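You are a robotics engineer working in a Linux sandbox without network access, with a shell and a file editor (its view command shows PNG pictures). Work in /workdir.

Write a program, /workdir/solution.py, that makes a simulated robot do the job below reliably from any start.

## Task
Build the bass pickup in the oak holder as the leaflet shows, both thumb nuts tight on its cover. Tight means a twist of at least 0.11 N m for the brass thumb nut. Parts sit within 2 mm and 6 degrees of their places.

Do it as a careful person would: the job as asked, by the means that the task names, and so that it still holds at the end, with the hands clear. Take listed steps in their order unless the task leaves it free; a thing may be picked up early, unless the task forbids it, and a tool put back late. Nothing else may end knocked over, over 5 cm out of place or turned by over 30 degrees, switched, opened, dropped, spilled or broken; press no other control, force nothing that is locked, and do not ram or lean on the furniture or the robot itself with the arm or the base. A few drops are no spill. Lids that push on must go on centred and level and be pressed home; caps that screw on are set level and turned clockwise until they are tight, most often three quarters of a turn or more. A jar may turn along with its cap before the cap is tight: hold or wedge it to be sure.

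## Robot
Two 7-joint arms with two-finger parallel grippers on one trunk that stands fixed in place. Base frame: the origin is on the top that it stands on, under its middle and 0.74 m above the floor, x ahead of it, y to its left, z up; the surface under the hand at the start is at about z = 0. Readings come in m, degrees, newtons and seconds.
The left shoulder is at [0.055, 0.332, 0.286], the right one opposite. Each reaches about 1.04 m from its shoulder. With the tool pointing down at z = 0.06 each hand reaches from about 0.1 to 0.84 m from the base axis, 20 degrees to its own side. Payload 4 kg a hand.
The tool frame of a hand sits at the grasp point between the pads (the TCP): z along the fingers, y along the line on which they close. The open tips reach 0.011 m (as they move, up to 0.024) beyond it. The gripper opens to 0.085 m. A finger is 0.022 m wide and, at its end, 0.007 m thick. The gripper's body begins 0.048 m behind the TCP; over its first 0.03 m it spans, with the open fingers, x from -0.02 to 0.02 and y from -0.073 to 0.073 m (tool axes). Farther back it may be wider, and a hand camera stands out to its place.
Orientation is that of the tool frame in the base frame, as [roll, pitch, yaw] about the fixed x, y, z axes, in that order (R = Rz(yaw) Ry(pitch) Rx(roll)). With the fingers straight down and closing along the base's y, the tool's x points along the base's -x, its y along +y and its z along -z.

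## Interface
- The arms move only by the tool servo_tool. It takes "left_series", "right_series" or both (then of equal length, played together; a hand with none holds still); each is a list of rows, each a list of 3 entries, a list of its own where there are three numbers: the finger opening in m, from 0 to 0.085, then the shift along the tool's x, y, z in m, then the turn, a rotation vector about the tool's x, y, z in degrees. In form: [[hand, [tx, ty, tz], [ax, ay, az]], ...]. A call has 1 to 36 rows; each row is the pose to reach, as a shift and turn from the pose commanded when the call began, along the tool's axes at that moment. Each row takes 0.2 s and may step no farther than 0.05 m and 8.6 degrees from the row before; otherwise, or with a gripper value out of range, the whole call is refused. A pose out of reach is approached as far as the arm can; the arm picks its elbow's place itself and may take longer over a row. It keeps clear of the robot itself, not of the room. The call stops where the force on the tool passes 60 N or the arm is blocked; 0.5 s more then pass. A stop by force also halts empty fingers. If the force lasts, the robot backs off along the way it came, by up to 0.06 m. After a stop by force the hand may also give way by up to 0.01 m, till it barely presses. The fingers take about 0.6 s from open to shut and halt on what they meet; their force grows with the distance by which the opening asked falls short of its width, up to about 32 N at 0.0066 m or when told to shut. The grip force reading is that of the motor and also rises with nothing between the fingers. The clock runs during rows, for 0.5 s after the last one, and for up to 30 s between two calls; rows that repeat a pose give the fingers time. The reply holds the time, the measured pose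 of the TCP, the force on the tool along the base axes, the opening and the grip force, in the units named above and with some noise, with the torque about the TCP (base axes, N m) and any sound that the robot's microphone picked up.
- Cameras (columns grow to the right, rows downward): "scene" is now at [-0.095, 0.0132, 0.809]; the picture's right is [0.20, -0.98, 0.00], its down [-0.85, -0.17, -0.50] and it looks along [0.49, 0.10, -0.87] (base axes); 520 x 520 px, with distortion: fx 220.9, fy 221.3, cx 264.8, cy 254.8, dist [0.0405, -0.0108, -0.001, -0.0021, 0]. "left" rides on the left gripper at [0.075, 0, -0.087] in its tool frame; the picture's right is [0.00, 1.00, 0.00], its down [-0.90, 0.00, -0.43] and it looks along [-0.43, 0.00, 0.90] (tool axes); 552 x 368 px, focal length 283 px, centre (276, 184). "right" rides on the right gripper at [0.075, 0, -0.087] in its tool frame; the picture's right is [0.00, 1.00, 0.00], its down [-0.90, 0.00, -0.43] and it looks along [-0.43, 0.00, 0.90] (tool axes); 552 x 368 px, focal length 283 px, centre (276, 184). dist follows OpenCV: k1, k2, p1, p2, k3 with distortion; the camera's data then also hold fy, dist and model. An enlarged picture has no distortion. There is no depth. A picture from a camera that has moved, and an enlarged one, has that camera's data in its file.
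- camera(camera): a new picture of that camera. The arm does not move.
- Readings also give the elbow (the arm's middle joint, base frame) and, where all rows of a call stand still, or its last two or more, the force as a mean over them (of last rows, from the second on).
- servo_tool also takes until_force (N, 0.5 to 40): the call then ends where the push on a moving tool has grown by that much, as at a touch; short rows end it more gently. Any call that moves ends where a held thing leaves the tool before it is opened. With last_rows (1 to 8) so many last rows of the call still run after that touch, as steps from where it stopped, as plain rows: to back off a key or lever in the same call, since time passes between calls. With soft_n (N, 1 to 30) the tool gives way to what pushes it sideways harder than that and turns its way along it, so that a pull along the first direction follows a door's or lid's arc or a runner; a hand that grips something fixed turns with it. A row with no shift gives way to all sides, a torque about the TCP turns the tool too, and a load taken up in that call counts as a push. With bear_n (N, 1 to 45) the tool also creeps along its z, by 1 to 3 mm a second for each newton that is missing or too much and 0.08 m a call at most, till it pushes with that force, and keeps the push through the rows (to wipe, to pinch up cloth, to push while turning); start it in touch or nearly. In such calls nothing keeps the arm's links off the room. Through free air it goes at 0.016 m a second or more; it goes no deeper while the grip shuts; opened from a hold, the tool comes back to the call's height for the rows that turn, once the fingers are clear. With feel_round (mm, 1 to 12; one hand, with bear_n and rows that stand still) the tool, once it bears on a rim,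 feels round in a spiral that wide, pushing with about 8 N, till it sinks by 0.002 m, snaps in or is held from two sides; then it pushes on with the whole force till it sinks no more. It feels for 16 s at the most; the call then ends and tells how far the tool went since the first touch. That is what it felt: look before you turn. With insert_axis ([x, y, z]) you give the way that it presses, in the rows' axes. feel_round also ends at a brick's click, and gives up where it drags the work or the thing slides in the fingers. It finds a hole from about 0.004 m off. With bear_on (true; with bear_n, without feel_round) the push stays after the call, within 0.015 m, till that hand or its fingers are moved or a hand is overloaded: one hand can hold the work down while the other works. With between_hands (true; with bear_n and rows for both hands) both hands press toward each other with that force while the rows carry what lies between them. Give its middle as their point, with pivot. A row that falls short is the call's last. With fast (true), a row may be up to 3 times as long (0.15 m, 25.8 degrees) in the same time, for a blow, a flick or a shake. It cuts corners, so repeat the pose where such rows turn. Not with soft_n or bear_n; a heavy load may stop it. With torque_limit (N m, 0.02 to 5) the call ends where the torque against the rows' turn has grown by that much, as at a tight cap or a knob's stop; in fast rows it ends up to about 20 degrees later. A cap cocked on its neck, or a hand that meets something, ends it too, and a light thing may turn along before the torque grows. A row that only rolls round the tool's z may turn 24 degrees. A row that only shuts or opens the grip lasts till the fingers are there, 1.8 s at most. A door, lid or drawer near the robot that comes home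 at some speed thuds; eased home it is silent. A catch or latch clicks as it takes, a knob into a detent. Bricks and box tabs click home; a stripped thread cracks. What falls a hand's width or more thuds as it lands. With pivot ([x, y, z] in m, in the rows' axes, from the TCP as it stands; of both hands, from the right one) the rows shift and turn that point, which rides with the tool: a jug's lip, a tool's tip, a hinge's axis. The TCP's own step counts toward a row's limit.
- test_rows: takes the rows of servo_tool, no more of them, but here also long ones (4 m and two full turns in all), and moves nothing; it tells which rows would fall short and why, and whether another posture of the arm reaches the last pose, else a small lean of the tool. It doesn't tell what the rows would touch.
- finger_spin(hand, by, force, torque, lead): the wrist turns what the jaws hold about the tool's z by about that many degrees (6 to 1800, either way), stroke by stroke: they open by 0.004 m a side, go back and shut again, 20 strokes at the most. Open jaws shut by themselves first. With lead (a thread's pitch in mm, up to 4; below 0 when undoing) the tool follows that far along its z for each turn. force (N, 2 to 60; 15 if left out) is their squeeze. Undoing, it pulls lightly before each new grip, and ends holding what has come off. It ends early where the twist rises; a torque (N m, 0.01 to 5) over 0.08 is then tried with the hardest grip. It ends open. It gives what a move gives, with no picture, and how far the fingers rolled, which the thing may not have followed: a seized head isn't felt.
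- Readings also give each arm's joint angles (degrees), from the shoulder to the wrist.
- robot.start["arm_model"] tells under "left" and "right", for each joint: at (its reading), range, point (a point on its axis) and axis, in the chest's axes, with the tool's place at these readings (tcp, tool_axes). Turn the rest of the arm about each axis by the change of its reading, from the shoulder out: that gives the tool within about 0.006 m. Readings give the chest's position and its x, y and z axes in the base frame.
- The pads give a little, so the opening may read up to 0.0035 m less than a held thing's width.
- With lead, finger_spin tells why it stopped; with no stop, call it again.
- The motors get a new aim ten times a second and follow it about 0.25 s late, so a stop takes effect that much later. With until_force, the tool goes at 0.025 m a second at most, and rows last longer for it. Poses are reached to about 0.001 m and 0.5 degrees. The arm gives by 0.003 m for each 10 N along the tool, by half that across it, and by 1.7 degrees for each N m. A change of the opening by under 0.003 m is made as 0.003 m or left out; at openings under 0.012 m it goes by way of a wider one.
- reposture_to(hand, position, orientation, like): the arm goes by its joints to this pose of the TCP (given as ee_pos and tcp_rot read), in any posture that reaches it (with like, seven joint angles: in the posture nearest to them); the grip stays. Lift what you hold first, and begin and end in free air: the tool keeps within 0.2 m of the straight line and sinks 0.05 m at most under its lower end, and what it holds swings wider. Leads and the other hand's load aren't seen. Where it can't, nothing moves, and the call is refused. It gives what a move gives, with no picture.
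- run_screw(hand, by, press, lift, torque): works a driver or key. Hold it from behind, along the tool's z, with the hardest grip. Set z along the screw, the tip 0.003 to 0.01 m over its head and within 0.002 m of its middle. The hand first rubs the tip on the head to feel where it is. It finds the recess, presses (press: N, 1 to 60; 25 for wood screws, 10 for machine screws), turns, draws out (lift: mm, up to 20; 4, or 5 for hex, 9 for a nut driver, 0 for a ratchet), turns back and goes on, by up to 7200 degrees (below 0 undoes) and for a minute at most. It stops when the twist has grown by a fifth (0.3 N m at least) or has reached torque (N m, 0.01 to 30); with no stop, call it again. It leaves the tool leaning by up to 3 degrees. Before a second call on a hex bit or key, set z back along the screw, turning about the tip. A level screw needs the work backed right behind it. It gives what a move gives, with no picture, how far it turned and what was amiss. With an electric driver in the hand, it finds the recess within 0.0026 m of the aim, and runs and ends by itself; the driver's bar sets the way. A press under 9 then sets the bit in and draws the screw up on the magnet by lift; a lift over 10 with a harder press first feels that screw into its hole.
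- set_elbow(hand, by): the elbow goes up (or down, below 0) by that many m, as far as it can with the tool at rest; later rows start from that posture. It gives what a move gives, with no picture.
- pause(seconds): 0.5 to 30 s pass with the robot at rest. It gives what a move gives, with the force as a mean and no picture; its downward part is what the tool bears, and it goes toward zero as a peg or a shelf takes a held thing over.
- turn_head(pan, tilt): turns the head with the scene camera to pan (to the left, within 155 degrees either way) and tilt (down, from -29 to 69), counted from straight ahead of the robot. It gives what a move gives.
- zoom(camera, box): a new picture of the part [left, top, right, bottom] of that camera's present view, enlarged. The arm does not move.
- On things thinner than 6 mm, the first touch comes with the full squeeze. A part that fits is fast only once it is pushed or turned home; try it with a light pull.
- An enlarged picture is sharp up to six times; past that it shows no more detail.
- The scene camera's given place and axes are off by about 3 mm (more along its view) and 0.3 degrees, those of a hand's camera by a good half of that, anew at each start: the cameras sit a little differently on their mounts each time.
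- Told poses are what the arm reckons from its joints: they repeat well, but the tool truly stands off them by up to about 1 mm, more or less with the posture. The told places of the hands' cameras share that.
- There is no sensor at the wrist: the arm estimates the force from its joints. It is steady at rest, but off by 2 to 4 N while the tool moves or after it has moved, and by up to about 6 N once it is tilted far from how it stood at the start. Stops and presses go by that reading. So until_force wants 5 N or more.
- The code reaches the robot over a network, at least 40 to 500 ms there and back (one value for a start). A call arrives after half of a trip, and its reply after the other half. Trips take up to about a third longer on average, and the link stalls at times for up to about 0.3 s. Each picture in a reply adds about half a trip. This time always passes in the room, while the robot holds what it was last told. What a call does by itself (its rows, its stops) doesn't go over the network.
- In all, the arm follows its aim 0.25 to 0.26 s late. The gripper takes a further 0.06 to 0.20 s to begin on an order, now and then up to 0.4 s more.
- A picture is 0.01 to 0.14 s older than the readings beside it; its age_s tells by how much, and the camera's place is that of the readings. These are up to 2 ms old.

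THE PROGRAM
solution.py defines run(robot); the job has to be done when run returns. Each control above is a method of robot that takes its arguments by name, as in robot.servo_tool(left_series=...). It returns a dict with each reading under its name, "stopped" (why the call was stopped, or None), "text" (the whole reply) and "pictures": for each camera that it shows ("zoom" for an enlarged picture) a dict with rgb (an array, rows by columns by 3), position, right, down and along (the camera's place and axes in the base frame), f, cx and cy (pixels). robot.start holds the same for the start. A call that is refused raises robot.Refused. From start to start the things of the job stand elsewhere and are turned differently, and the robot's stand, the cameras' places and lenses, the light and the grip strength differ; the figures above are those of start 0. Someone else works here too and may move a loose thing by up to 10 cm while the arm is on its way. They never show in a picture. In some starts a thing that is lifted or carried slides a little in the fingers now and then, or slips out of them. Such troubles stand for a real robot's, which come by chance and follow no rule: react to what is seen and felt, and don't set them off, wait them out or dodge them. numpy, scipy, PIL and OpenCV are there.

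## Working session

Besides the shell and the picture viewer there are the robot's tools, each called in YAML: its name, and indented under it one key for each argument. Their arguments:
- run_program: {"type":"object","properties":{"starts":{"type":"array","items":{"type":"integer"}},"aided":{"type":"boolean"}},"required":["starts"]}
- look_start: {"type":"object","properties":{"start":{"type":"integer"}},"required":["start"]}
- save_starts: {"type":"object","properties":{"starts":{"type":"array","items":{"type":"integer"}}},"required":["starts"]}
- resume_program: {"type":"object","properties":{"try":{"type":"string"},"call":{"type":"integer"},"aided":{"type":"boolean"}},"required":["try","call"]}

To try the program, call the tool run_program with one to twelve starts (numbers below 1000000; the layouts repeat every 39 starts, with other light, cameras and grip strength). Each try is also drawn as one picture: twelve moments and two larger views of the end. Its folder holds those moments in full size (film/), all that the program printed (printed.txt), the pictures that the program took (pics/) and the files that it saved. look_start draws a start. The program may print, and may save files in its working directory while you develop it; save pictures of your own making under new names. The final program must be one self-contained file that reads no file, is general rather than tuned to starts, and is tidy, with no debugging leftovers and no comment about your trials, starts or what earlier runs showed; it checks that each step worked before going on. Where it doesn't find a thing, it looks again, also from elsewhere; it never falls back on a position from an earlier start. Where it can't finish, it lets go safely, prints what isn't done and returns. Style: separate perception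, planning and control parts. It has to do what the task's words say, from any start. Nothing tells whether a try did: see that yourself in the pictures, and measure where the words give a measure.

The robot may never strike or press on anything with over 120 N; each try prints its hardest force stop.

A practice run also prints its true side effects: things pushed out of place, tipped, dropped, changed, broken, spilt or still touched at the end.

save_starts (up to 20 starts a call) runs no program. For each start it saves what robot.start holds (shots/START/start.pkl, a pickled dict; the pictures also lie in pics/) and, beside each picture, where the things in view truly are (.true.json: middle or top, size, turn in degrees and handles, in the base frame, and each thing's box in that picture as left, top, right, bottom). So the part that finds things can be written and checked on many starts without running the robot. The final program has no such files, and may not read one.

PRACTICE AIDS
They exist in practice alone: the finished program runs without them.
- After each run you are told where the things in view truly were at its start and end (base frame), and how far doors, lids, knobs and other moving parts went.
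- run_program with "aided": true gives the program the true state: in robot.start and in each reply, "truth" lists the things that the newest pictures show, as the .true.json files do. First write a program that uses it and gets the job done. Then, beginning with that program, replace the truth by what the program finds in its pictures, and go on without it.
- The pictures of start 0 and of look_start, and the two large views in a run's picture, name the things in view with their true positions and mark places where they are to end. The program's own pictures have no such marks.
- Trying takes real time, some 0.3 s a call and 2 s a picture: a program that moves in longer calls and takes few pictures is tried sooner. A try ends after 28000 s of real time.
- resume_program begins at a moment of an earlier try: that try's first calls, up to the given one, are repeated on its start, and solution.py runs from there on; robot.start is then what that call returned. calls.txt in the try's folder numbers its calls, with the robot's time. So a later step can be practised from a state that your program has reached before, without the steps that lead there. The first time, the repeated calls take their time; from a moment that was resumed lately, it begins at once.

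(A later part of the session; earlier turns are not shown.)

```bash
cd /workdir; cat src/00* src/10* src/20*
```

```text
"""Builds the bass pickup in its oak holder, in the order of the leaflet.

Lengths are millimetres and angles degrees; metres appear only where the robot is spoken to.
Poses are 4 x 4 matrices. The file has these parts:

    geometry and drawings   shapes of the parts, the hand and the bench
    perception              finding things in pictures and measuring their poses
    planning                kinematics, clearance, routes and grasps
    control                 calls to the robot
    the job                 the steps of the leaflet, each with its checks
"""
import itertools
from dataclasses import dataclass
from functools import cached_property

import cv2
import numpy as np
from scipy import ndimage
from scipy.spatial.transform import Rotation

# ======================================================================================
# Geometry
# ======================================================================================


def shift(x=0.0, y=0.0, z=0.0):
    pose = np.eye(4)
    pose[:3, 3] = x, y, z
    return pose


def turn(x=0.0, y=0.0, z=0.0):
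    """The pose that is turned by a rotation vector."""
    pose = np.eye(4)
    pose[:3, :3] = cv2.Rodrigues(np.radians([x, y, z]))[0]
    return pose


def twisted(twist):
    """The pose for three shifts and three turns."""
    return shift(*twist[:3]) @ turn(*twist[3:])


def inverse(pose):
    return np.linalg.inv(pose)


def apply(pose, points):
    return np.asarray(points, float) @ pose[:3, :3].T + pose[:3, 3]


def rotation_vector(pose):
    return Rotation.from_matrix(pose[..., :3, :3]).as_rotvec(degrees=True)


def heading(pose):
    """The direction of the pose's x axis, seen from above."""
    return np.degrees(np.arctan2(pose[1, 0], pose[0, 0]))


def apart(a, b):
    """The level distance between two poses."""
    return np.hypot(*(a[:2, 3] - b[:2, 3]))


def raised(pose, height):
    return shift(z=height) @ pose


def angle_between(a, b):
    return norm(rotation_vector(inverse(a) @ b))


def norm(vectors):
    return np.linalg.norm(vectors, axis=-1)


def unit(vectors):
    return vectors / np.maximum(norm(vectors), 1e-9)[..., None]


def wrap(angle, period=360.0):
    return (angle + period / 2) % period - period / 2


def middles(count):
    """The middles of so many equal parts of the span from 0 to 1."""
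    return (np.arange(count) + 0.5) / max(count, 1)


def grid(xs=(0,), ys=(0,), zs=(0,)):
    return np.stack(np.meshgrid(xs, ys, zs, indexing='ij'), -1).reshape(-1, 3).astype(float)


def about(reach, step):
    """Values from -reach to reach, with zero among them."""
    return step * np.arange(-(reach // step), reach // step + 1)


@dataclass
class Solid:
    """A block whose upright edges are rounded; rounded all the way it is a cylinder."""
    pose: np.ndarray
    half: np.ndarray
    radius: float = 0.0

    def moved(self, pose):
        return Solid(pose @ self.pose, self.half, self.radius)

    def corners(self):
        return apply(self.pose, self.half * list(itertools.product((-1, 1), repeat=3)))

    def bends(self):
        """The centres of the four rounded corners, as complex numbers."""
        x, y = self.half[:2] - self.radius
        return np.array([x + 1j * y, -x + 1j * y, -x - 1j * y, x - 1j * y])

    def placed(self, spots, heights, ways):
        """Edge samples (n, 2, 3), each a point and a direction, for every spot at every height."""
        edges = np.zeros((len(heights), len(spots), 2, 3))
        edges[:, :, 0, 0], edges[:, :, 0, 1], edges[:, :, 0, 2] = spots.real, spots.imag, np.c_[heights]
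        edges[:, :, 1] = ways
        edges = edges.reshape(-1, 2, 3) @ self.pose[:3, :3].T
        edges[:, 0] += self.pose[:3, 3]
        return edges

    def rims(self):
        """Samples of the outlines of the top and of the underside."""
        spots, ways, bends = [], [], self.bends()
        for k, (a, b) in enumerate(zip(bends, np.roll(bends, -1))):
            arc = 1j ** (k + middles(round(np.sqrt(3 * self.radius))))
            side = middles(round(abs(b - a) / 3))
            spots += [a + self.radius * arc, a + (b - a) * side + self.radius * 1j ** (k + 1)]
            ways += [1j * arc, np.full(len(side), 1j ** (k + 2))]
        ways = np.concatenate(ways)
        return self.placed(np.concatenate(spots), self.half[2] * np.array([-1, 1]), np.c_[ways.real, ways.imag, 0 * ways.real])

    def uprights(self, eye):
        """Samples of the upright edges, or of the outlines of the rounded corners as seen from the eye."""
        spots = self.bends()
        if self.radius:
            toward = complex(*((eye - self.pose[:3, 3]) @ self.pose[:3, :2])) - spots
            outward = np.outer((-1j, 1j), toward / abs(toward))
            spots = (spots + self.radius * outward)[np.angle(outward) // (np.pi / 2) % 4 == np.arange(4)]
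        return self.placed(spots, self.half[2] * (2 * middles(int(self.half[2] / 1.2)) - 1), (0, 0, 1))


def block(xs, ys, zs, radius=0.0):
    spans = np.array([xs, ys, zs], float)
    return Solid(shift(*spans.mean(1)), np.ptp(spans, axis=1) / 2, radius)


def slab(length, width, zs, radius=0.0):
    return block((-length / 2, length / 2), (-width / 2, width / 2), zs, radius)


def cylinder(x, y, zs, radius):
    return block((x - radius, x + radius), (y - radius, y + radius), zs, radius)


def distances(points, solids):
    """Signed distances from points (..., 3) to each of the solids, as (..., solids)."""
    poses = np.array([s.pose for s in solids], 'f4')
    radius = np.array([s.radius for s in solids], 'f4')
    half = np.array([s.half for s in solids], 'f4')
    points = np.asarray(points, 'f4')
    x, y, z = (abs(points @ poses[:, :3, i].T - (poses[:, :3, i] * poses[:, :3, 3]).sum(1)) - half[:, i]
               for i in range(3))

    def corner(a, b):
        return np.sqrt(np.maximum(a, 0) ** 2 + np.maximum(b, 0) ** 2) + np.minimum(np.maximum(a, b), 0)

    return corner(corner(x + radius, y + radius) - radius, z)


def between_poses(a, b, share):
    pose = a @ turn(*rotation_vector(inverse(a) @ b) * share)
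    pose[:3, 3] = a[:3, 3] + share * (b[:3, 3] - a[:3, 3])
    return pose
# ======================================================================================
# Drawings: the hand, the parts and the bench
# ======================================================================================

WIDE_OPEN = 85.0
CAMERA_MOUNT = shift(75, 0, -87) @ turn(y=-25.5) @ turn(z=90)


def finger_reach(gap):
    """How far the fingertips stand beyond the tool point."""
    return float(np.interp(gap, [0, 15, 25, 40, 55, 70, 85], [24.1, 24.3, 23.8, 22.6, 19.9, 16.1, 10.8]))


def finger_pads(gap):
    tip = finger_reach(gap)
    return [block((-11, 11), (side * gap / 2, side * (gap / 2 + 7)), (tip - 37.5, tip)) for side in (-1, 1)]


def hand_balls(gap):
    """Balls (x, y, z, radius) that wrap the hand, in the tool frame."""
    tip, pad = finger_reach(gap), gap / 2
    finger = [(x, pad + y, tip, 0) for x in (-11, 11) for y in (0, 7)]
    finger += [(x, pad + 3.5, tip - 3.5, 3.5) for x in (-7, 0, 7)]
    finger += [(x, pad + 7, tip - back, 7) for x in (-5, 5) for back in (12, 22, 32)]
    finger += [(0, y, z, r) for y, z, r in np.linspace((pad + 14, tip - 44, 15), (max(50, pad + 14), -64, 20), 3)]
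    body = [(0, y, -69, 21) for y in (-25, 0, 25)] + [(0, 0, z, 40) for z in (-105, -140, -180)]
    body += [(80, 0, -98, 27), (48, 0, -105, 20), (-35, 0, -99, 24)] + [(57, y, -151, 21) for y in (-29, 0, 29)]
    return np.vstack([finger, np.multiply(finger, [1, -1, 1, 1]), body])


class Shape:
    """A rigid body made of solids and holes; x runs along it and z up from its underside."""

    def __init__(self, name, solids, holes=()):
        self.name, self.solids, self.holes = name, list(solids), list(holes)
        corners = np.vstack([solid.corners() for solid in self.solids])
        self.length, self.width, self.height = np.ptp(corners, axis=0)
        self.round = abs(self.length - self.width) < 0.1
        rims = np.vstack([solid.rims() for solid in self.solids])
        self.rims = np.vstack([rims[self.creased(rims)]] + [hole.rims() for hole in self.holes])

    def creased(self, edges):
        """Which edges are neither buried nor flush with a face."""
        first = unit(np.cross(edges[:, 1], [0.02, 0.01, 1]))
        angles = np.radians(np.arange(22.5, 360, 45))[:, None, None]
        ring = edges[:, 0] + 0.4 * (np.cos(angles) * first + np.sin(angles) * np.cross(edges[:, 1], first))
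        return (distances(ring, self.solids).min(-1) < 0).sum(0) % 4 > 0

    def edges(self, eye):
        """Points and directions (n, 2, 3) of the rims, and of the outlines as seen from the eye."""
        return np.vstack([self.rims] + [solid.uprights(eye) for solid in self.solids])


@dataclass(eq=False)
class Thing:
    shape: Shape
    pose: np.ndarray
    support: float = 1.0  # the share of its edges that was found in the picture

    @property
    def solids(self):
        return [solid.moved(self.pose) for solid in self.shape.solids]

    @property
    def middle(self):
        return apply(self.pose, [0, 0, self.shape.height / 2])

    def moved(self, pose):
        return Thing(self.shape, pose @ self.pose, self.support)

    def corners(self, margin=0.0):
        """The corners of the box round it, grown by a margin."""
        half = np.array([self.shape.length, self.shape.width, self.shape.height]) / 2
        return Solid(self.pose @ shift(z=half[2]), half + margin).corners()


def solids_of(things):
    return [solid for thing in things for solid in thing.solids]


def joined(things, frame):
    """One thing, with the given frame, made of several."""
    moves = [(thing.shape, inverse(frame) @ thing.pose) for thing in things]
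    solids = [solid.moved(move) for shape, move in moves for solid in shape.solids]
    holes = [hole.moved(move) for shape, move in moves for hole in shape.holes]
    return Thing(Shape('assembly', solids, holes), frame)


SIDES = (-1, 1)
ROW, PIN, STUD = 12.0, 46.0, 64.0  # places of the coils' rows, their pins and the studs, from the middle
POLE_PLACES = (-36.0, -18.0, 0.0, 18.0, 36.0)

HOLDER = Shape('holder', [slab(179, 75, (0, 16))]
               + [block((end * 74.6, end * 89.5), (-37.5, 37.5), (16, 20.7)) for end in SIDES]
               + [block((end * 52.8, end * 74.6), (side * 26.9, side * 37.5), (16, 20.7))
                  for end in SIDES for side in SIDES]
               + [slab(214, 22, (0, 2))] + [cylinder(end * 98, 0, (2, 4), 4) for end in SIDES])
PLATE = Shape('base plate', [slab(148.3, 52.6, (0, 4)), slab(84, 7.8, (4, 7))]
              + [block((-42, 42), (side * 20.1, side * 22.5), (4, 7)) for side in SIDES]
              + [cylinder(end * PIN, side * ROW, (4, 23), 1.8) for end in SIDES for side in SIDES]
              + [cylinder(end * STUD, 0, (4, 37), 2) for end in SIDES])
MAGNET = Shape('magnet', [slab(86.5, 15, (0, 7))])
COIL = Shape('coil', [slab(102, 23, (0, 1.6), 6), slab(99, 20, (1.6, 12.4), 6), slab(102, 23, (12.4, 14), 6)],
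             [cylinder(x, 0, (0, 14), 5) for x in POLE_PLACES] + [cylinder(end * PIN, 0, (0, 14), 2.2) for end in SIDES])
POLE = Shape('pole', [cylinder(0, 0, (0.85, 18.15), 4.75), cylinder(0, 0, (0, 19), 3.9)])
COVER = Shape('cover', [slab(108, 52.3, (0, 23.5), 3), slab(146, 18, (0, 23.5), 9)],
              [cylinder(x, side * ROW, (0, 23.5), 5.35) for x in POLE_PLACES for side in SIDES]
              + [cylinder(end * STUD, 0, (0, 23.5), 2.25) for end in SIDES])
NUT = Shape('thumb nut', [cylinder(0, 0, (0, 12), 7.7)], [cylinder(0, 0, (0, 12), 2.27)])
KIT = {PLATE: 1, COVER: 1, COIL: 2, MAGNET: 2, NUT: 2, POLE: 10}

POLE_BLOCK = Shape('pole block', [slab(152, 68, (0, 11))],
                   [cylinder(30 * k, side * 17, (0, 11), 5) for k in range(-2, 3) for side in SIDES])
LEAFLET = Shape('leaflet', [slab(420, 327, (-3, 0)).moved(turn(x=-54) @ shift(y=-163.5))])

# The work place round the holder, x away from the robot and y to its left.
FAR = 3000.0
POLE_BLOCK_PLACE = shift(-75, 215) @ turn(z=90)
LEAFLET_PLACE = shift(187, 0) @ turn(z=90)
WORK_AREA = block((-385, 350), (-385, 362), (-FAR, FAR))
WALLS = [block((-FAR, FAR), (362, FAR), (-FAR, FAR)), block((380, FAR), (-FAR, FAR), (-FAR, FAR))]
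NEXT_PLACE = [block((-135, 400), (-FAR, -385), (0, 130)), block((-200, 400), (-FAR, -530), (0, 215)),
              block((160, 400), (-FAR, -420), (0, 295))]

# What stands round the robot, in its base frame.
HEAD_POST = [cylinder(0, 0, (0, 60), 52), block((-220, 25), (-45, 45), (0, 900)), block((0, 105), (-32, 32), (0, 110))]
ROOM = [block((-FAR, FAR), (-FAR, FAR), (1200, FAR)), block((-FAR, -650), (-FAR, FAR), (-FAR, FAR))]


def layer(top):
    return slab(2 * FAR, 2 * FAR, (-FAR, top))


@dataclass(eq=False)
class Seat:
    """A place in the pickup, given in the frame of the part that forms it."""
    name: str
    shape: Shape
    host: 'Seat'
    place: np.ndarray
    entry: float  # the height above its place at which the part first needs to be in line
    drop: float  # the height from which it may be let go
    pose: np.ndarray = None  # where the part was seen to sit, in the holder's frame


def leaflet_steps():
    """The seats in the order of the leaflet, after the holder's own. The holder's y points to the robot."""
    holder = Seat('holder', HOLDER, None, np.eye(4), 0, 0, np.eye(4))
    plate = Seat('base plate', PLATE, holder, shift(z=16), 4.7, 0.5)
    rows = {'far': -ROW, 'near': ROW}
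    magnets = [Seat(f'{row} magnet', MAGNET, plate, shift(0, y, 4), 20, 1.0) for row, y in rows.items()]
    coils = {row: Seat(f'{row} coil', COIL, plate, shift(0, y, 11), 13, 8.0) for row, y in rows.items()}
    poles = [Seat(f'{row} pole {k + 1}', POLE, coil, shift(x), 14, 8.0)
             for row, coil in coils.items() for k, x in enumerate(POLE_PLACES)]
    cover = Seat('cover', COVER, plate, shift(z=4), 34, 2.0)
    nuts = [Seat(f'{end} thumb nut', NUT, plate, shift(x, 0, 27.5), 10.5, 0.0) for end, x in (('right', -STUD), ('left', STUD))]
    return [holder, plate, *magnets, *coils.values(), *poles, cover, *nuts]

cat: 'src/00*': No such file or directory
```

```bash
cd /workdir; cat src/30* src/31*
```

```text
# ======================================================================================
# Perception: pictures, and the fitting of drawings to their edges
# ======================================================================================


def camera_pose(picture):
    pose = shift(*np.multiply(picture['position'], 1000))
    pose[:3, :3] = Rotation.from_matrix(np.transpose([picture[axis] for axis in ('right', 'down', 'along')])).as_matrix()
    return pose


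def sample(image, uv):
    """The image at pixel places (rows, columns, 2); zero outside it."""
    return cv2.remap(image, (uv - 0.5).astype('f4'), None, cv2.INTER_LINEAR)


class View:
    """A picture without distortion, its camera, its edges and the mask of what may be used of it."""

    def __init__(self, picture, pose):
        self.pose, self.eye = pose, pose[:3, 3]
        self.focal, self.centre = picture['f'], np.array([picture['cx'], picture['cy']])
        self.rgb = picture['rgb']
        smooth = cv2.GaussianBlur(np.sqrt(self.rgb.astype('f4') + 8), (0, 0), 1.0)
        smooth = np.dstack([smooth.mean(2), 1.5 * (smooth[..., 0] - smooth[..., 2])])
        dx, dy = cv2.Sobel(smooth, -1, 1, 0), cv2.Sobel(smooth, -1, 0, 1)
        # Edges as vectors at twice their angle, so that it does not matter which side is the darker one.
        self.tensor = cv2.GaussianBlur(np.dstack([(dx * dx - dy * dy).sum(2), 2 * (dx * dy).sum(2)]), (0, 0), 0.7)
        self.grain = 6 * np.percentile(norm(self.tensor), 40)
        self.field = self.tensor / (norm(self.tensor) + self.grain)[..., None]
        self.usable = np.pad(np.ones(np.subtract(self.rgb.shape[:2], 6), 'u1'), 3)

    @cached_property
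    def tints(self):
        """Brightness, warmth and redness of each pixel, as logarithms of their ratios to the bench's."""
        red, green, blue = cv2.split(np.log(cv2.GaussianBlur(self.rgb.astype('f4'), (0, 0), 1.2) + 10))
        tints = np.dstack([green, red - blue, red - green])
        grey = tints[::3, ::3][(abs(red - blue - 0.07) + (green < np.median(green) - 0.5))[::3, ::3] < 0.2]
        return tints - np.median(grey, 0) if len(grey) else tints

    def project(self, points):
        local = (points - self.eye) @ self.pose[:3, :3]
        return self.centre + self.focal * local[..., :2] / np.maximum(local[..., 2:], 1)

    def rays(self, uv):
        return unit(np.insert((uv - self.centre) / self.focal, 2, 1, axis=-1) @ self.pose[:3, :3].T)

    def on_level(self, uv, z):
        """Where the rays through these pixels reach a height."""
        rays = self.rays(uv)
        return self.eye + rays * (z - self.eye[2]) / np.minimum(rays[..., 2:], -0.05)

    def scale(self, point):
        """Pixels to the millimetre near a point."""
        return self.focal / max((point - self.eye) @ self.pose[:3, 2], 30)

    def bench_scale(self):
        return self.scale(self.on_level(np.array(self.usable.shape[::-1]) / 2, 10))

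    def shows(self, points):
        return sample(self.usable, self.project(points)[None])[0] > 0 if len(points) else np.zeros(0, bool)

    def mask_balls(self, centres, radii):
        rows, columns = self.usable.shape
        rays = self.rays(np.stack(np.meshgrid(np.arange(2, columns, 4), np.arange(2, rows, 4)), -1))
        tangents = ((centres - self.eye) ** 2).sum(1) - radii ** 2
        outside = tangents > 400
        free = (rays @ (centres[outside] - self.eye).T < np.sqrt(tangents[outside])).all(-1)
        self.usable &= cv2.resize(free.astype('u1'), (columns, rows))

    def beside(self, solids):
        """The mask of the pixels that these solids leave free."""
        free = np.ones_like(self.usable)
        for solid in solids:
            outline = cv2.convexHull(self.project(solid.corners()).clip(-2e4, 2e4).astype('i4'))
            cv2.fillConvexPoly(free, outline, 0)
            cv2.polylines(free, [outline], True, 0, 5)
        return free

    def mask_edges(self, thing):
        """Leaves out the edges that this thing accounts for."""
        edges = self.edges(thing.shape, thing.pose)
        ends = self.project(apply(thing.pose, edges[:, :1] + np.array([[-1.7], [1.7]]) * edges[:, 1:]))
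        cv2.polylines(self.usable, ends.clip(-2e4, 2e4).astype('i4'), False, 0, int(3 + self.scale(thing.middle)))

    def edges(self, shape, pose, blockers=()):
        """The edge samples of a shape, in its own frame, that neither it nor the blockers hide."""
        back = inverse(pose)
        eye = apply(back, self.eye)
        edges = shape.edges(eye)
        path = edges[:, 0] + np.geomspace(0.8, 80, 12)[:, None, None] * unit(eye - edges[:, 0])
        return edges[distances(path, shape.solids + [solid.moved(back) for solid in blockers]).min((0, 2)) > -0.15]

    def trace(self, pose, edges):
        """Pixels of edge samples, their normals in the picture, and these at twice the angle."""
        uv = self.project(apply(pose, edges[:, 0]))
        x, y = unit(self.project(apply(pose, edges[:, 0] + 0.1 * edges[:, 1])) - uv).T
        return uv, np.c_[y, -x], np.c_[y * y - x * x, -2 * x * y]

    def crossings(self, uv, normals, doubled, reach):
        """Offsets and strengths of the picture's edges that run alongside the samples."""
        steps = about(reach + 1.5, 0.75)
        tensor = sample(self.tensor, uv[:, None] + steps[:, None] * normals[:, None])
        along = np.maximum((tensor * doubled[:, None]).sum(-1), 0)
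        before, at, after = (np.sqrt(along[:, k:len(steps) - 2 + k]) for k in range(3))
        offsets = steps[1:-1] + 0.375 * (before - after) / np.minimum(before - 2 * at + after, -1e-6)
        peak = (at > before) & (at >= after)
        return np.where(peak, offsets, 0), peak * (along / (norm(tensor) + self.grain))[:, 1:-1]


def scan(view, shape, poses, shifts, step, blockers=()):
    """Tries each pose at each shift, a step apart, and gives the one that best suits the picture's edges."""
    blur = max(0.7, 0.45 * step * view.scale(poses[0][:3, 3]))
    field = cv2.GaussianBlur(view.field * view.usable[..., None], (0, 0), blur) * np.hypot(blur, 1.5) / 1.5
    scores = np.zeros((len(poses), len(shifts)))
    for score, pose in zip(scores, poses):
        edges = view.edges(shape, pose, blockers)
        edges = edges[(middles(min(len(edges), 90)) * len(edges)).astype(int)]
        if len(edges):
            doubled = view.trace(pose, edges)[2]
            places = view.project(apply(pose, edges[:, 0]) + shifts[:, None])
            score[:] = np.einsum('ijk,jk->i', sample(field, places), doubled) / len(edges)
    which, where = np.unravel_index(scores.argmax(), scores.shape)
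    return shift(*shifts[where]) @ poses[which]


def fit(view, shape, pose, spread, reach, blockers=()):
    """The thing moved onto the picture's edges that lie within reach. The spread tells how far it may be
    off, as shifts along and turns about its own axes; its support is zero if too little of it shows."""
    scale = view.scale(pose[:3, 3])
    fine, noise = max(0.7, 0.2 * scale), max(1.0, 0.3 * scale)
    prior = np.diag(1 / np.maximum(spread, 1e-3) ** 2)
    twist, unhidden = np.zeros(6), view.edges(shape, pose, blockers)
    for wide in np.geomspace(max(reach * scale, 3 * fine), 3 * fine, 3):
        now = pose @ twisted(twist)
        edges = unhidden[view.shows(apply(now, unhidden[:, 0]))]
        if len(edges) < 12:
            return Thing(shape, pose, 0.0)
        uv, normals, doubled = view.trace(now, edges)
        offsets, strengths = view.crossings(uv, normals, doubled, wide)
        slopes = np.transpose([((view.project(apply(pose @ twisted(twist + nudge), edges[:, 0])) - uv) * normals).sum(1)
                               for nudge in 0.1 * np.eye(6)]) / 0.1
        step = np.zeros(6)
        for width in np.geomspace(wide / 2, max(wide / 5, fine), 5):
            match = strengths * np.exp(-0.5 * ((offsets - (slopes @ step)[:, None]) / width) ** 2)
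            weights = match / (match.sum(1, keepdims=True) + 0.3) / noise ** 2
            step = np.linalg.solve(slopes.T * weights.sum(1) @ slopes + prior,
                                   slopes.T @ (weights * offsets).sum(1) - prior @ twist)
        twist += step
    return Thing(shape, pose @ twisted(twist), match.max(1).sum() / max(len(edges), 0.6 * len(unhidden)))


# ======================================================================================
# Perception: finding things, and keeping track of the bench
# ======================================================================================

# Least and greatest brightness, warmth (red over blue) and redness (red over green), against the bench.
TINTS = {HOLDER: [((-1.2, 0.35, 0.14), (0.3, 0.9, 0.36))],
         PLATE: [((-1.7, 0.25, 0.2), (0.3, 1.2, 0.8))],
         COVER: [((-3.0, -0.2, -0.1), (-0.3, 0.1, 0.08))],
         COIL: [((-0.6, 0.1, -0.02), (0.9, 0.42, 0.14))],
         MAGNET: [((-1.5, -0.3, -0.1), (0.1, -0.03, 0.04))],
         NUT: [((-1.2, 0.72, 0.08), (0.8, 1.8, 0.33))],
         POLE: [((-0.9, 0.038, -0.02), (0.4, 0.14, 0.07)), ((0.4, -0.2, -0.1), (2.0, 0.12, 0.07))]}
SURE = 0.42  # the support from which a thing counts as seen


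def attitudes(shape):
    """The ways in which a thing rests on a level surface, the usual one first."""
    on_side = shift(z=shape.width / 2) @ turn(y=90) @ shift(z=-shape.height / 2)
    return [np.eye(4), on_side] if shape.round else [np.eye(4)]


def settle(view, thing, reach, turning=0.0, blockers=()):
    """Measures a thing that lies flat, and whose place is known to within a reach and a turn."""
    step = max(0.8, reach / 8)
    middle = shift(*thing.middle)
    poses = [middle @ turn(z=angle) @ inverse(middle) @ thing.pose
             for angle in about(turning, np.degrees(3 * step / max(thing.shape.length, 20)))]
    pose = scan(view, thing.shape, poses, grid(about(reach, step), about(reach, step)), step, blockers)
    upright = abs(pose[2, :3]) > 0.7
    return fit(view, thing.shape, pose, np.r_[np.where(upright, 0.2, 5), 5 * upright], 1.5 * step, blockers)


def levels(view, pixel, rise, solids):
    """The heights of the surfaces on which a thing whose middle shows at this pixel could rest."""
    solids = [layer(0)] + [solid for solid in solids if min(solid.half[:2]) > 3]
    tops = np.unique([solid.corners()[:, 2].max().round() for solid in solids])
    places = np.array([view.on_level(pixel, top + rise) for top in tops])
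    borne = distances(places - [0, 0, rise + 1], solids).min(1) < 0
    return tops[borne & (distances(places, solids).min(1) > 1)]


def explanations(view, shape, pixels, solids):
    """The best fit of the shape to a patch of pixels, for each way in which it might rest there."""
    step = np.clip(shape.length / 25, 1.0, 4.0)
    for attitude in attitudes(shape):
        rise = Thing(shape, attitude).middle[2]
        spin = 6 if not shape.round else 180 if attitude[2, 2] > 0.9 else 12
        for level in levels(view, pixels.mean(0), rise, solids) if shape.round else [0]:
            spots = np.unique((view.on_level(pixels, level + rise) / step).round(), axis=0) * step * [1, 1, 0]
            poses = [shift(*spots.mean(0)[:2], level) @ turn(z=angle) @ attitude for angle in range(0, 180, spin)]
            pose = scan(view, shape, poses, spots - spots.mean(0), step)
            yield settle(view, Thing(shape, pose), step, spin % 180 / 2, solids)


def find(view, shape, within, known=()):
    """Things of one shape besides the known ones: patches of its colour are tried against its edges."""
    alike = sum(cv2.inRange(view.tints, *bounds) // 255 for bounds in TINTS[shape]) * view.usable
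    alike *= view.beside(solids_of(thing for thing in known if thing.shape is shape))
    found = []
    for _ in range(KIT.get(shape, 1) + 8):
        likeness = cv2.GaussianBlur(alike.astype('f4'), (0, 0), 0.22 * min(shape.width, 30) * view.bench_scale())
        if likeness.max() < 0.5:
            break
        patches, _ = ndimage.label(likeness > 0.3)
        patch = patches == patches.flat[likeness.argmax()]
        pixels = np.argwhere(patch)[:, ::-1] + 0.5
        size = len(pixels) / view.bench_scale() ** 2 / (shape.length * shape.width)
        tries = []
        if 0.25 < size < 15 and within(view.on_level(pixels, shape.height / 2)).mean() > 0.5:
            tries = [thing for thing in explanations(view, shape, pixels, solids_of([*known, *found]))
                     if thing.support > SURE]
        if tries:
            best = max(tries, key=lambda thing: thing.support + 0.08 * thing.pose[2, 2] - 0.05 * (thing.corners()[:, 2].min() > 1))
            found.append(best)
            view.mask_edges(best)
            alike *= view.beside(Thing(shape, best.pose).solids)
        else:
            alike[patch] = 0
    return found


def locate_camera(view, gap):
    """The true place of a hand's camera in the tool frame, from a view of its fingers in that frame."""
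    pads = Shape('pads', finger_pads(gap))
    pose = scan(view, pads, [np.eye(4)], grid(about(6, 0.75), about(6, 0.75), about(7.5, 0.75)), 0.75)
    seen = fit(view, pads, pose, [3, 3, 3, 0.1, 0.1, 0.15], 1.2)
    return inverse(seen.pose) @ view.pose, seen.support


def measure_held(view, tool, held):
    """The held thing in the tool frame, measured afresh; it may have slid or tipped between the pads."""
    spread = [3, 0.5, 0.7, 0.4, 2, 0.4]
    seen = fit(view, held.shape, tool @ held.pose, spread, 1.5)
    return seen.moved(inverse(tool))


class Bench:
    """What is known of the work place, of the loose parts and of the pickup so far."""

    def __init__(self, holder):
        self.frame = shift(*holder.pose[:2, 3]) @ turn(z=heading(holder.pose) % 180)
        self.seats = leaflet_steps()
        self.pole_block = Thing(POLE_BLOCK, self.axes @ POLE_BLOCK_PLACE)
        self.leaflet = Thing(LEAFLET, self.axes @ LEAFLET_PLACE)
        self.loose = []
        self.cells = apply(self.axes, grid(np.arange(-320, 300, 20), np.arange(-360, 360, 20), [8]))
        self.doubt = self.within(self.cells) * 1.0  # how likely each cell is to hold a part that is not known

    @property
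    def axes(self):
        """The frame of the work place: at the holder, x away from the robot and y to its left."""
        return shift(*self.frame[:2, 3]) @ turn(z=heading(self.frame) - 90)

    @property
    def built(self):
        return [Thing(seat.shape, self.frame @ seat.pose) for seat in self.seats if seat.pose is not None]

    @property
    def things(self):
        return self.built + [self.pole_block] + self.loose

    @property
    def fixtures(self):
        """The tall things that the arms must keep away from."""
        behind_leaflet = block((-214, 214), (-330, 4), (-150, 4)).moved(self.leaflet.pose @ turn(x=-54))
        return [solid.moved(self.axes) for solid in WALLS + NEXT_PLACE] + [behind_leaflet] + HEAD_POST + ROOM

    def target(self, seat):
        return self.frame @ seat.host.pose @ seat.place

    def within(self, points):
        """Which points lie over the part of the bench where parts can be."""
        points = points * [1, 1, 0] + [0, 0, 3]
        inside = distances(points, [WORK_AREA.moved(self.axes)])[:, 0] < 0
        return inside & (distances(points, self.fixtures).min(1) > -8)

    def displace(self, move):
        """Moves all that was seen, once the error of the camera that saw it is known."""
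        self.frame = move @ self.frame
        self.cells = apply(move, self.cells)
        for thing in [self.pole_block, self.leaflet] + self.loose:
            thing.pose = move @ thing.pose

    def suspect(self, point):
        """A part has gone from here."""
        self.doubt += 3 * self.within(self.cells) * np.exp(-norm(self.cells - point) / 70)

    def observe(self, view):
        """Brings the loose parts up to date with a view; tells whether one has gone from its place."""
        view.usable &= view.beside(self.leaflet.solids + HEAD_POST[::2])
        self.doubt[view.shows(self.cells)] *= 0.15
        expected = [thing for thing in self.loose if view.shows(thing.corners(3)).all()]
        known, fresh = self.built + [self.pole_block], []
        for thing in known:
            view.mask_edges(thing)
        for shape, count in KIT.items():
            if sum(thing.shape is shape for thing in known) < count:
                seen = find(view, shape, self.within, known + fresh)
                fresh += seen + self.rescued(view, [thing for thing in expected if thing.shape is shape], seen)
        for thing in fresh:
            same = self.counterpart(thing, self.loose)
            if not same:
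                self.loose.append(thing)
            elif same in expected or thing.support > same.support:
                same.pose, same.support = thing.pose, thing.support
        gone = [thing for thing in expected if not self.counterpart(thing, fresh)]
        for thing in gone:
            self.loose.remove(thing)
            self.suspect(thing.middle)
        return bool(gone)

    def rescued(self, view, expected, seen):
        """Those of the expected things that their colour did not give away, but their edges do."""
        missed = [settle(view, thing, 6, 0 if thing.shape.round else 4) for thing in expected if not self.counterpart(thing, seen)]
        return [thing for thing in missed if thing.support > SURE]

    @staticmethod
    def counterpart(thing, others):
        near = [other for other in others if other.shape is thing.shape
                and norm(other.middle - thing.middle) < max(9, 0.6 * thing.shape.width)]
        return min(near, key=lambda other: norm(other.middle - thing.middle), default=None)

    def register(self, view, blockers=(), reach=3.0):
        """Measures the pickup from where the hand is now, which takes up the arm's own error there."""
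        pickup = joined(self.built, self.frame)
        level = shift(*self.frame[:2, 3]) @ turn(z=heading(self.frame))
        rough = settle(view, Thing(pickup.shape, level), reach, reach / 4, blockers)
        seen = fit(view, pickup.shape, rough.pose, [2, 2, 1, 0.2, 0.2, 1], 1.0, blockers)
        if seen.support > 0.3:
            self.frame = seen.pose
        return seen.support > 0.3

    def remeasure(self, view, seat, blockers=()):
        """Measures where a seated part lies within its play."""
        others = solids_of(Thing(other.shape, self.frame @ other.pose)
                           for other in self.seats if other.pose is not None and other is not seat)
        seen = fit(view, seat.shape, self.frame @ seat.pose, [0.4, 0.4, 0, 0, 0, 0.3], 0.8, others + list(blockers))
        if seen.support > 0.25:
            seat.pose = inverse(self.frame) @ seen.pose

    def inspect(self, view, seat, expected):
        """The part that was just let go at a seat, measured with freedom to sit high or askew."""
        spread = [0.3, 0.3, 6, 0.5, 0.5, 0] if seat.shape.round else [2, 2, 3, 2, 3, 2]
        blockers = solids_of(self.built)
        pose = scan(view, seat.shape, [expected], grid(zs=np.arange(-1.5, seat.entry + 2, 0.5)), 1.0, blockers)
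        return fit(view, seat.shape, pose, spread, 1.0 if seat.shape.round else 2.5, blockers)
```

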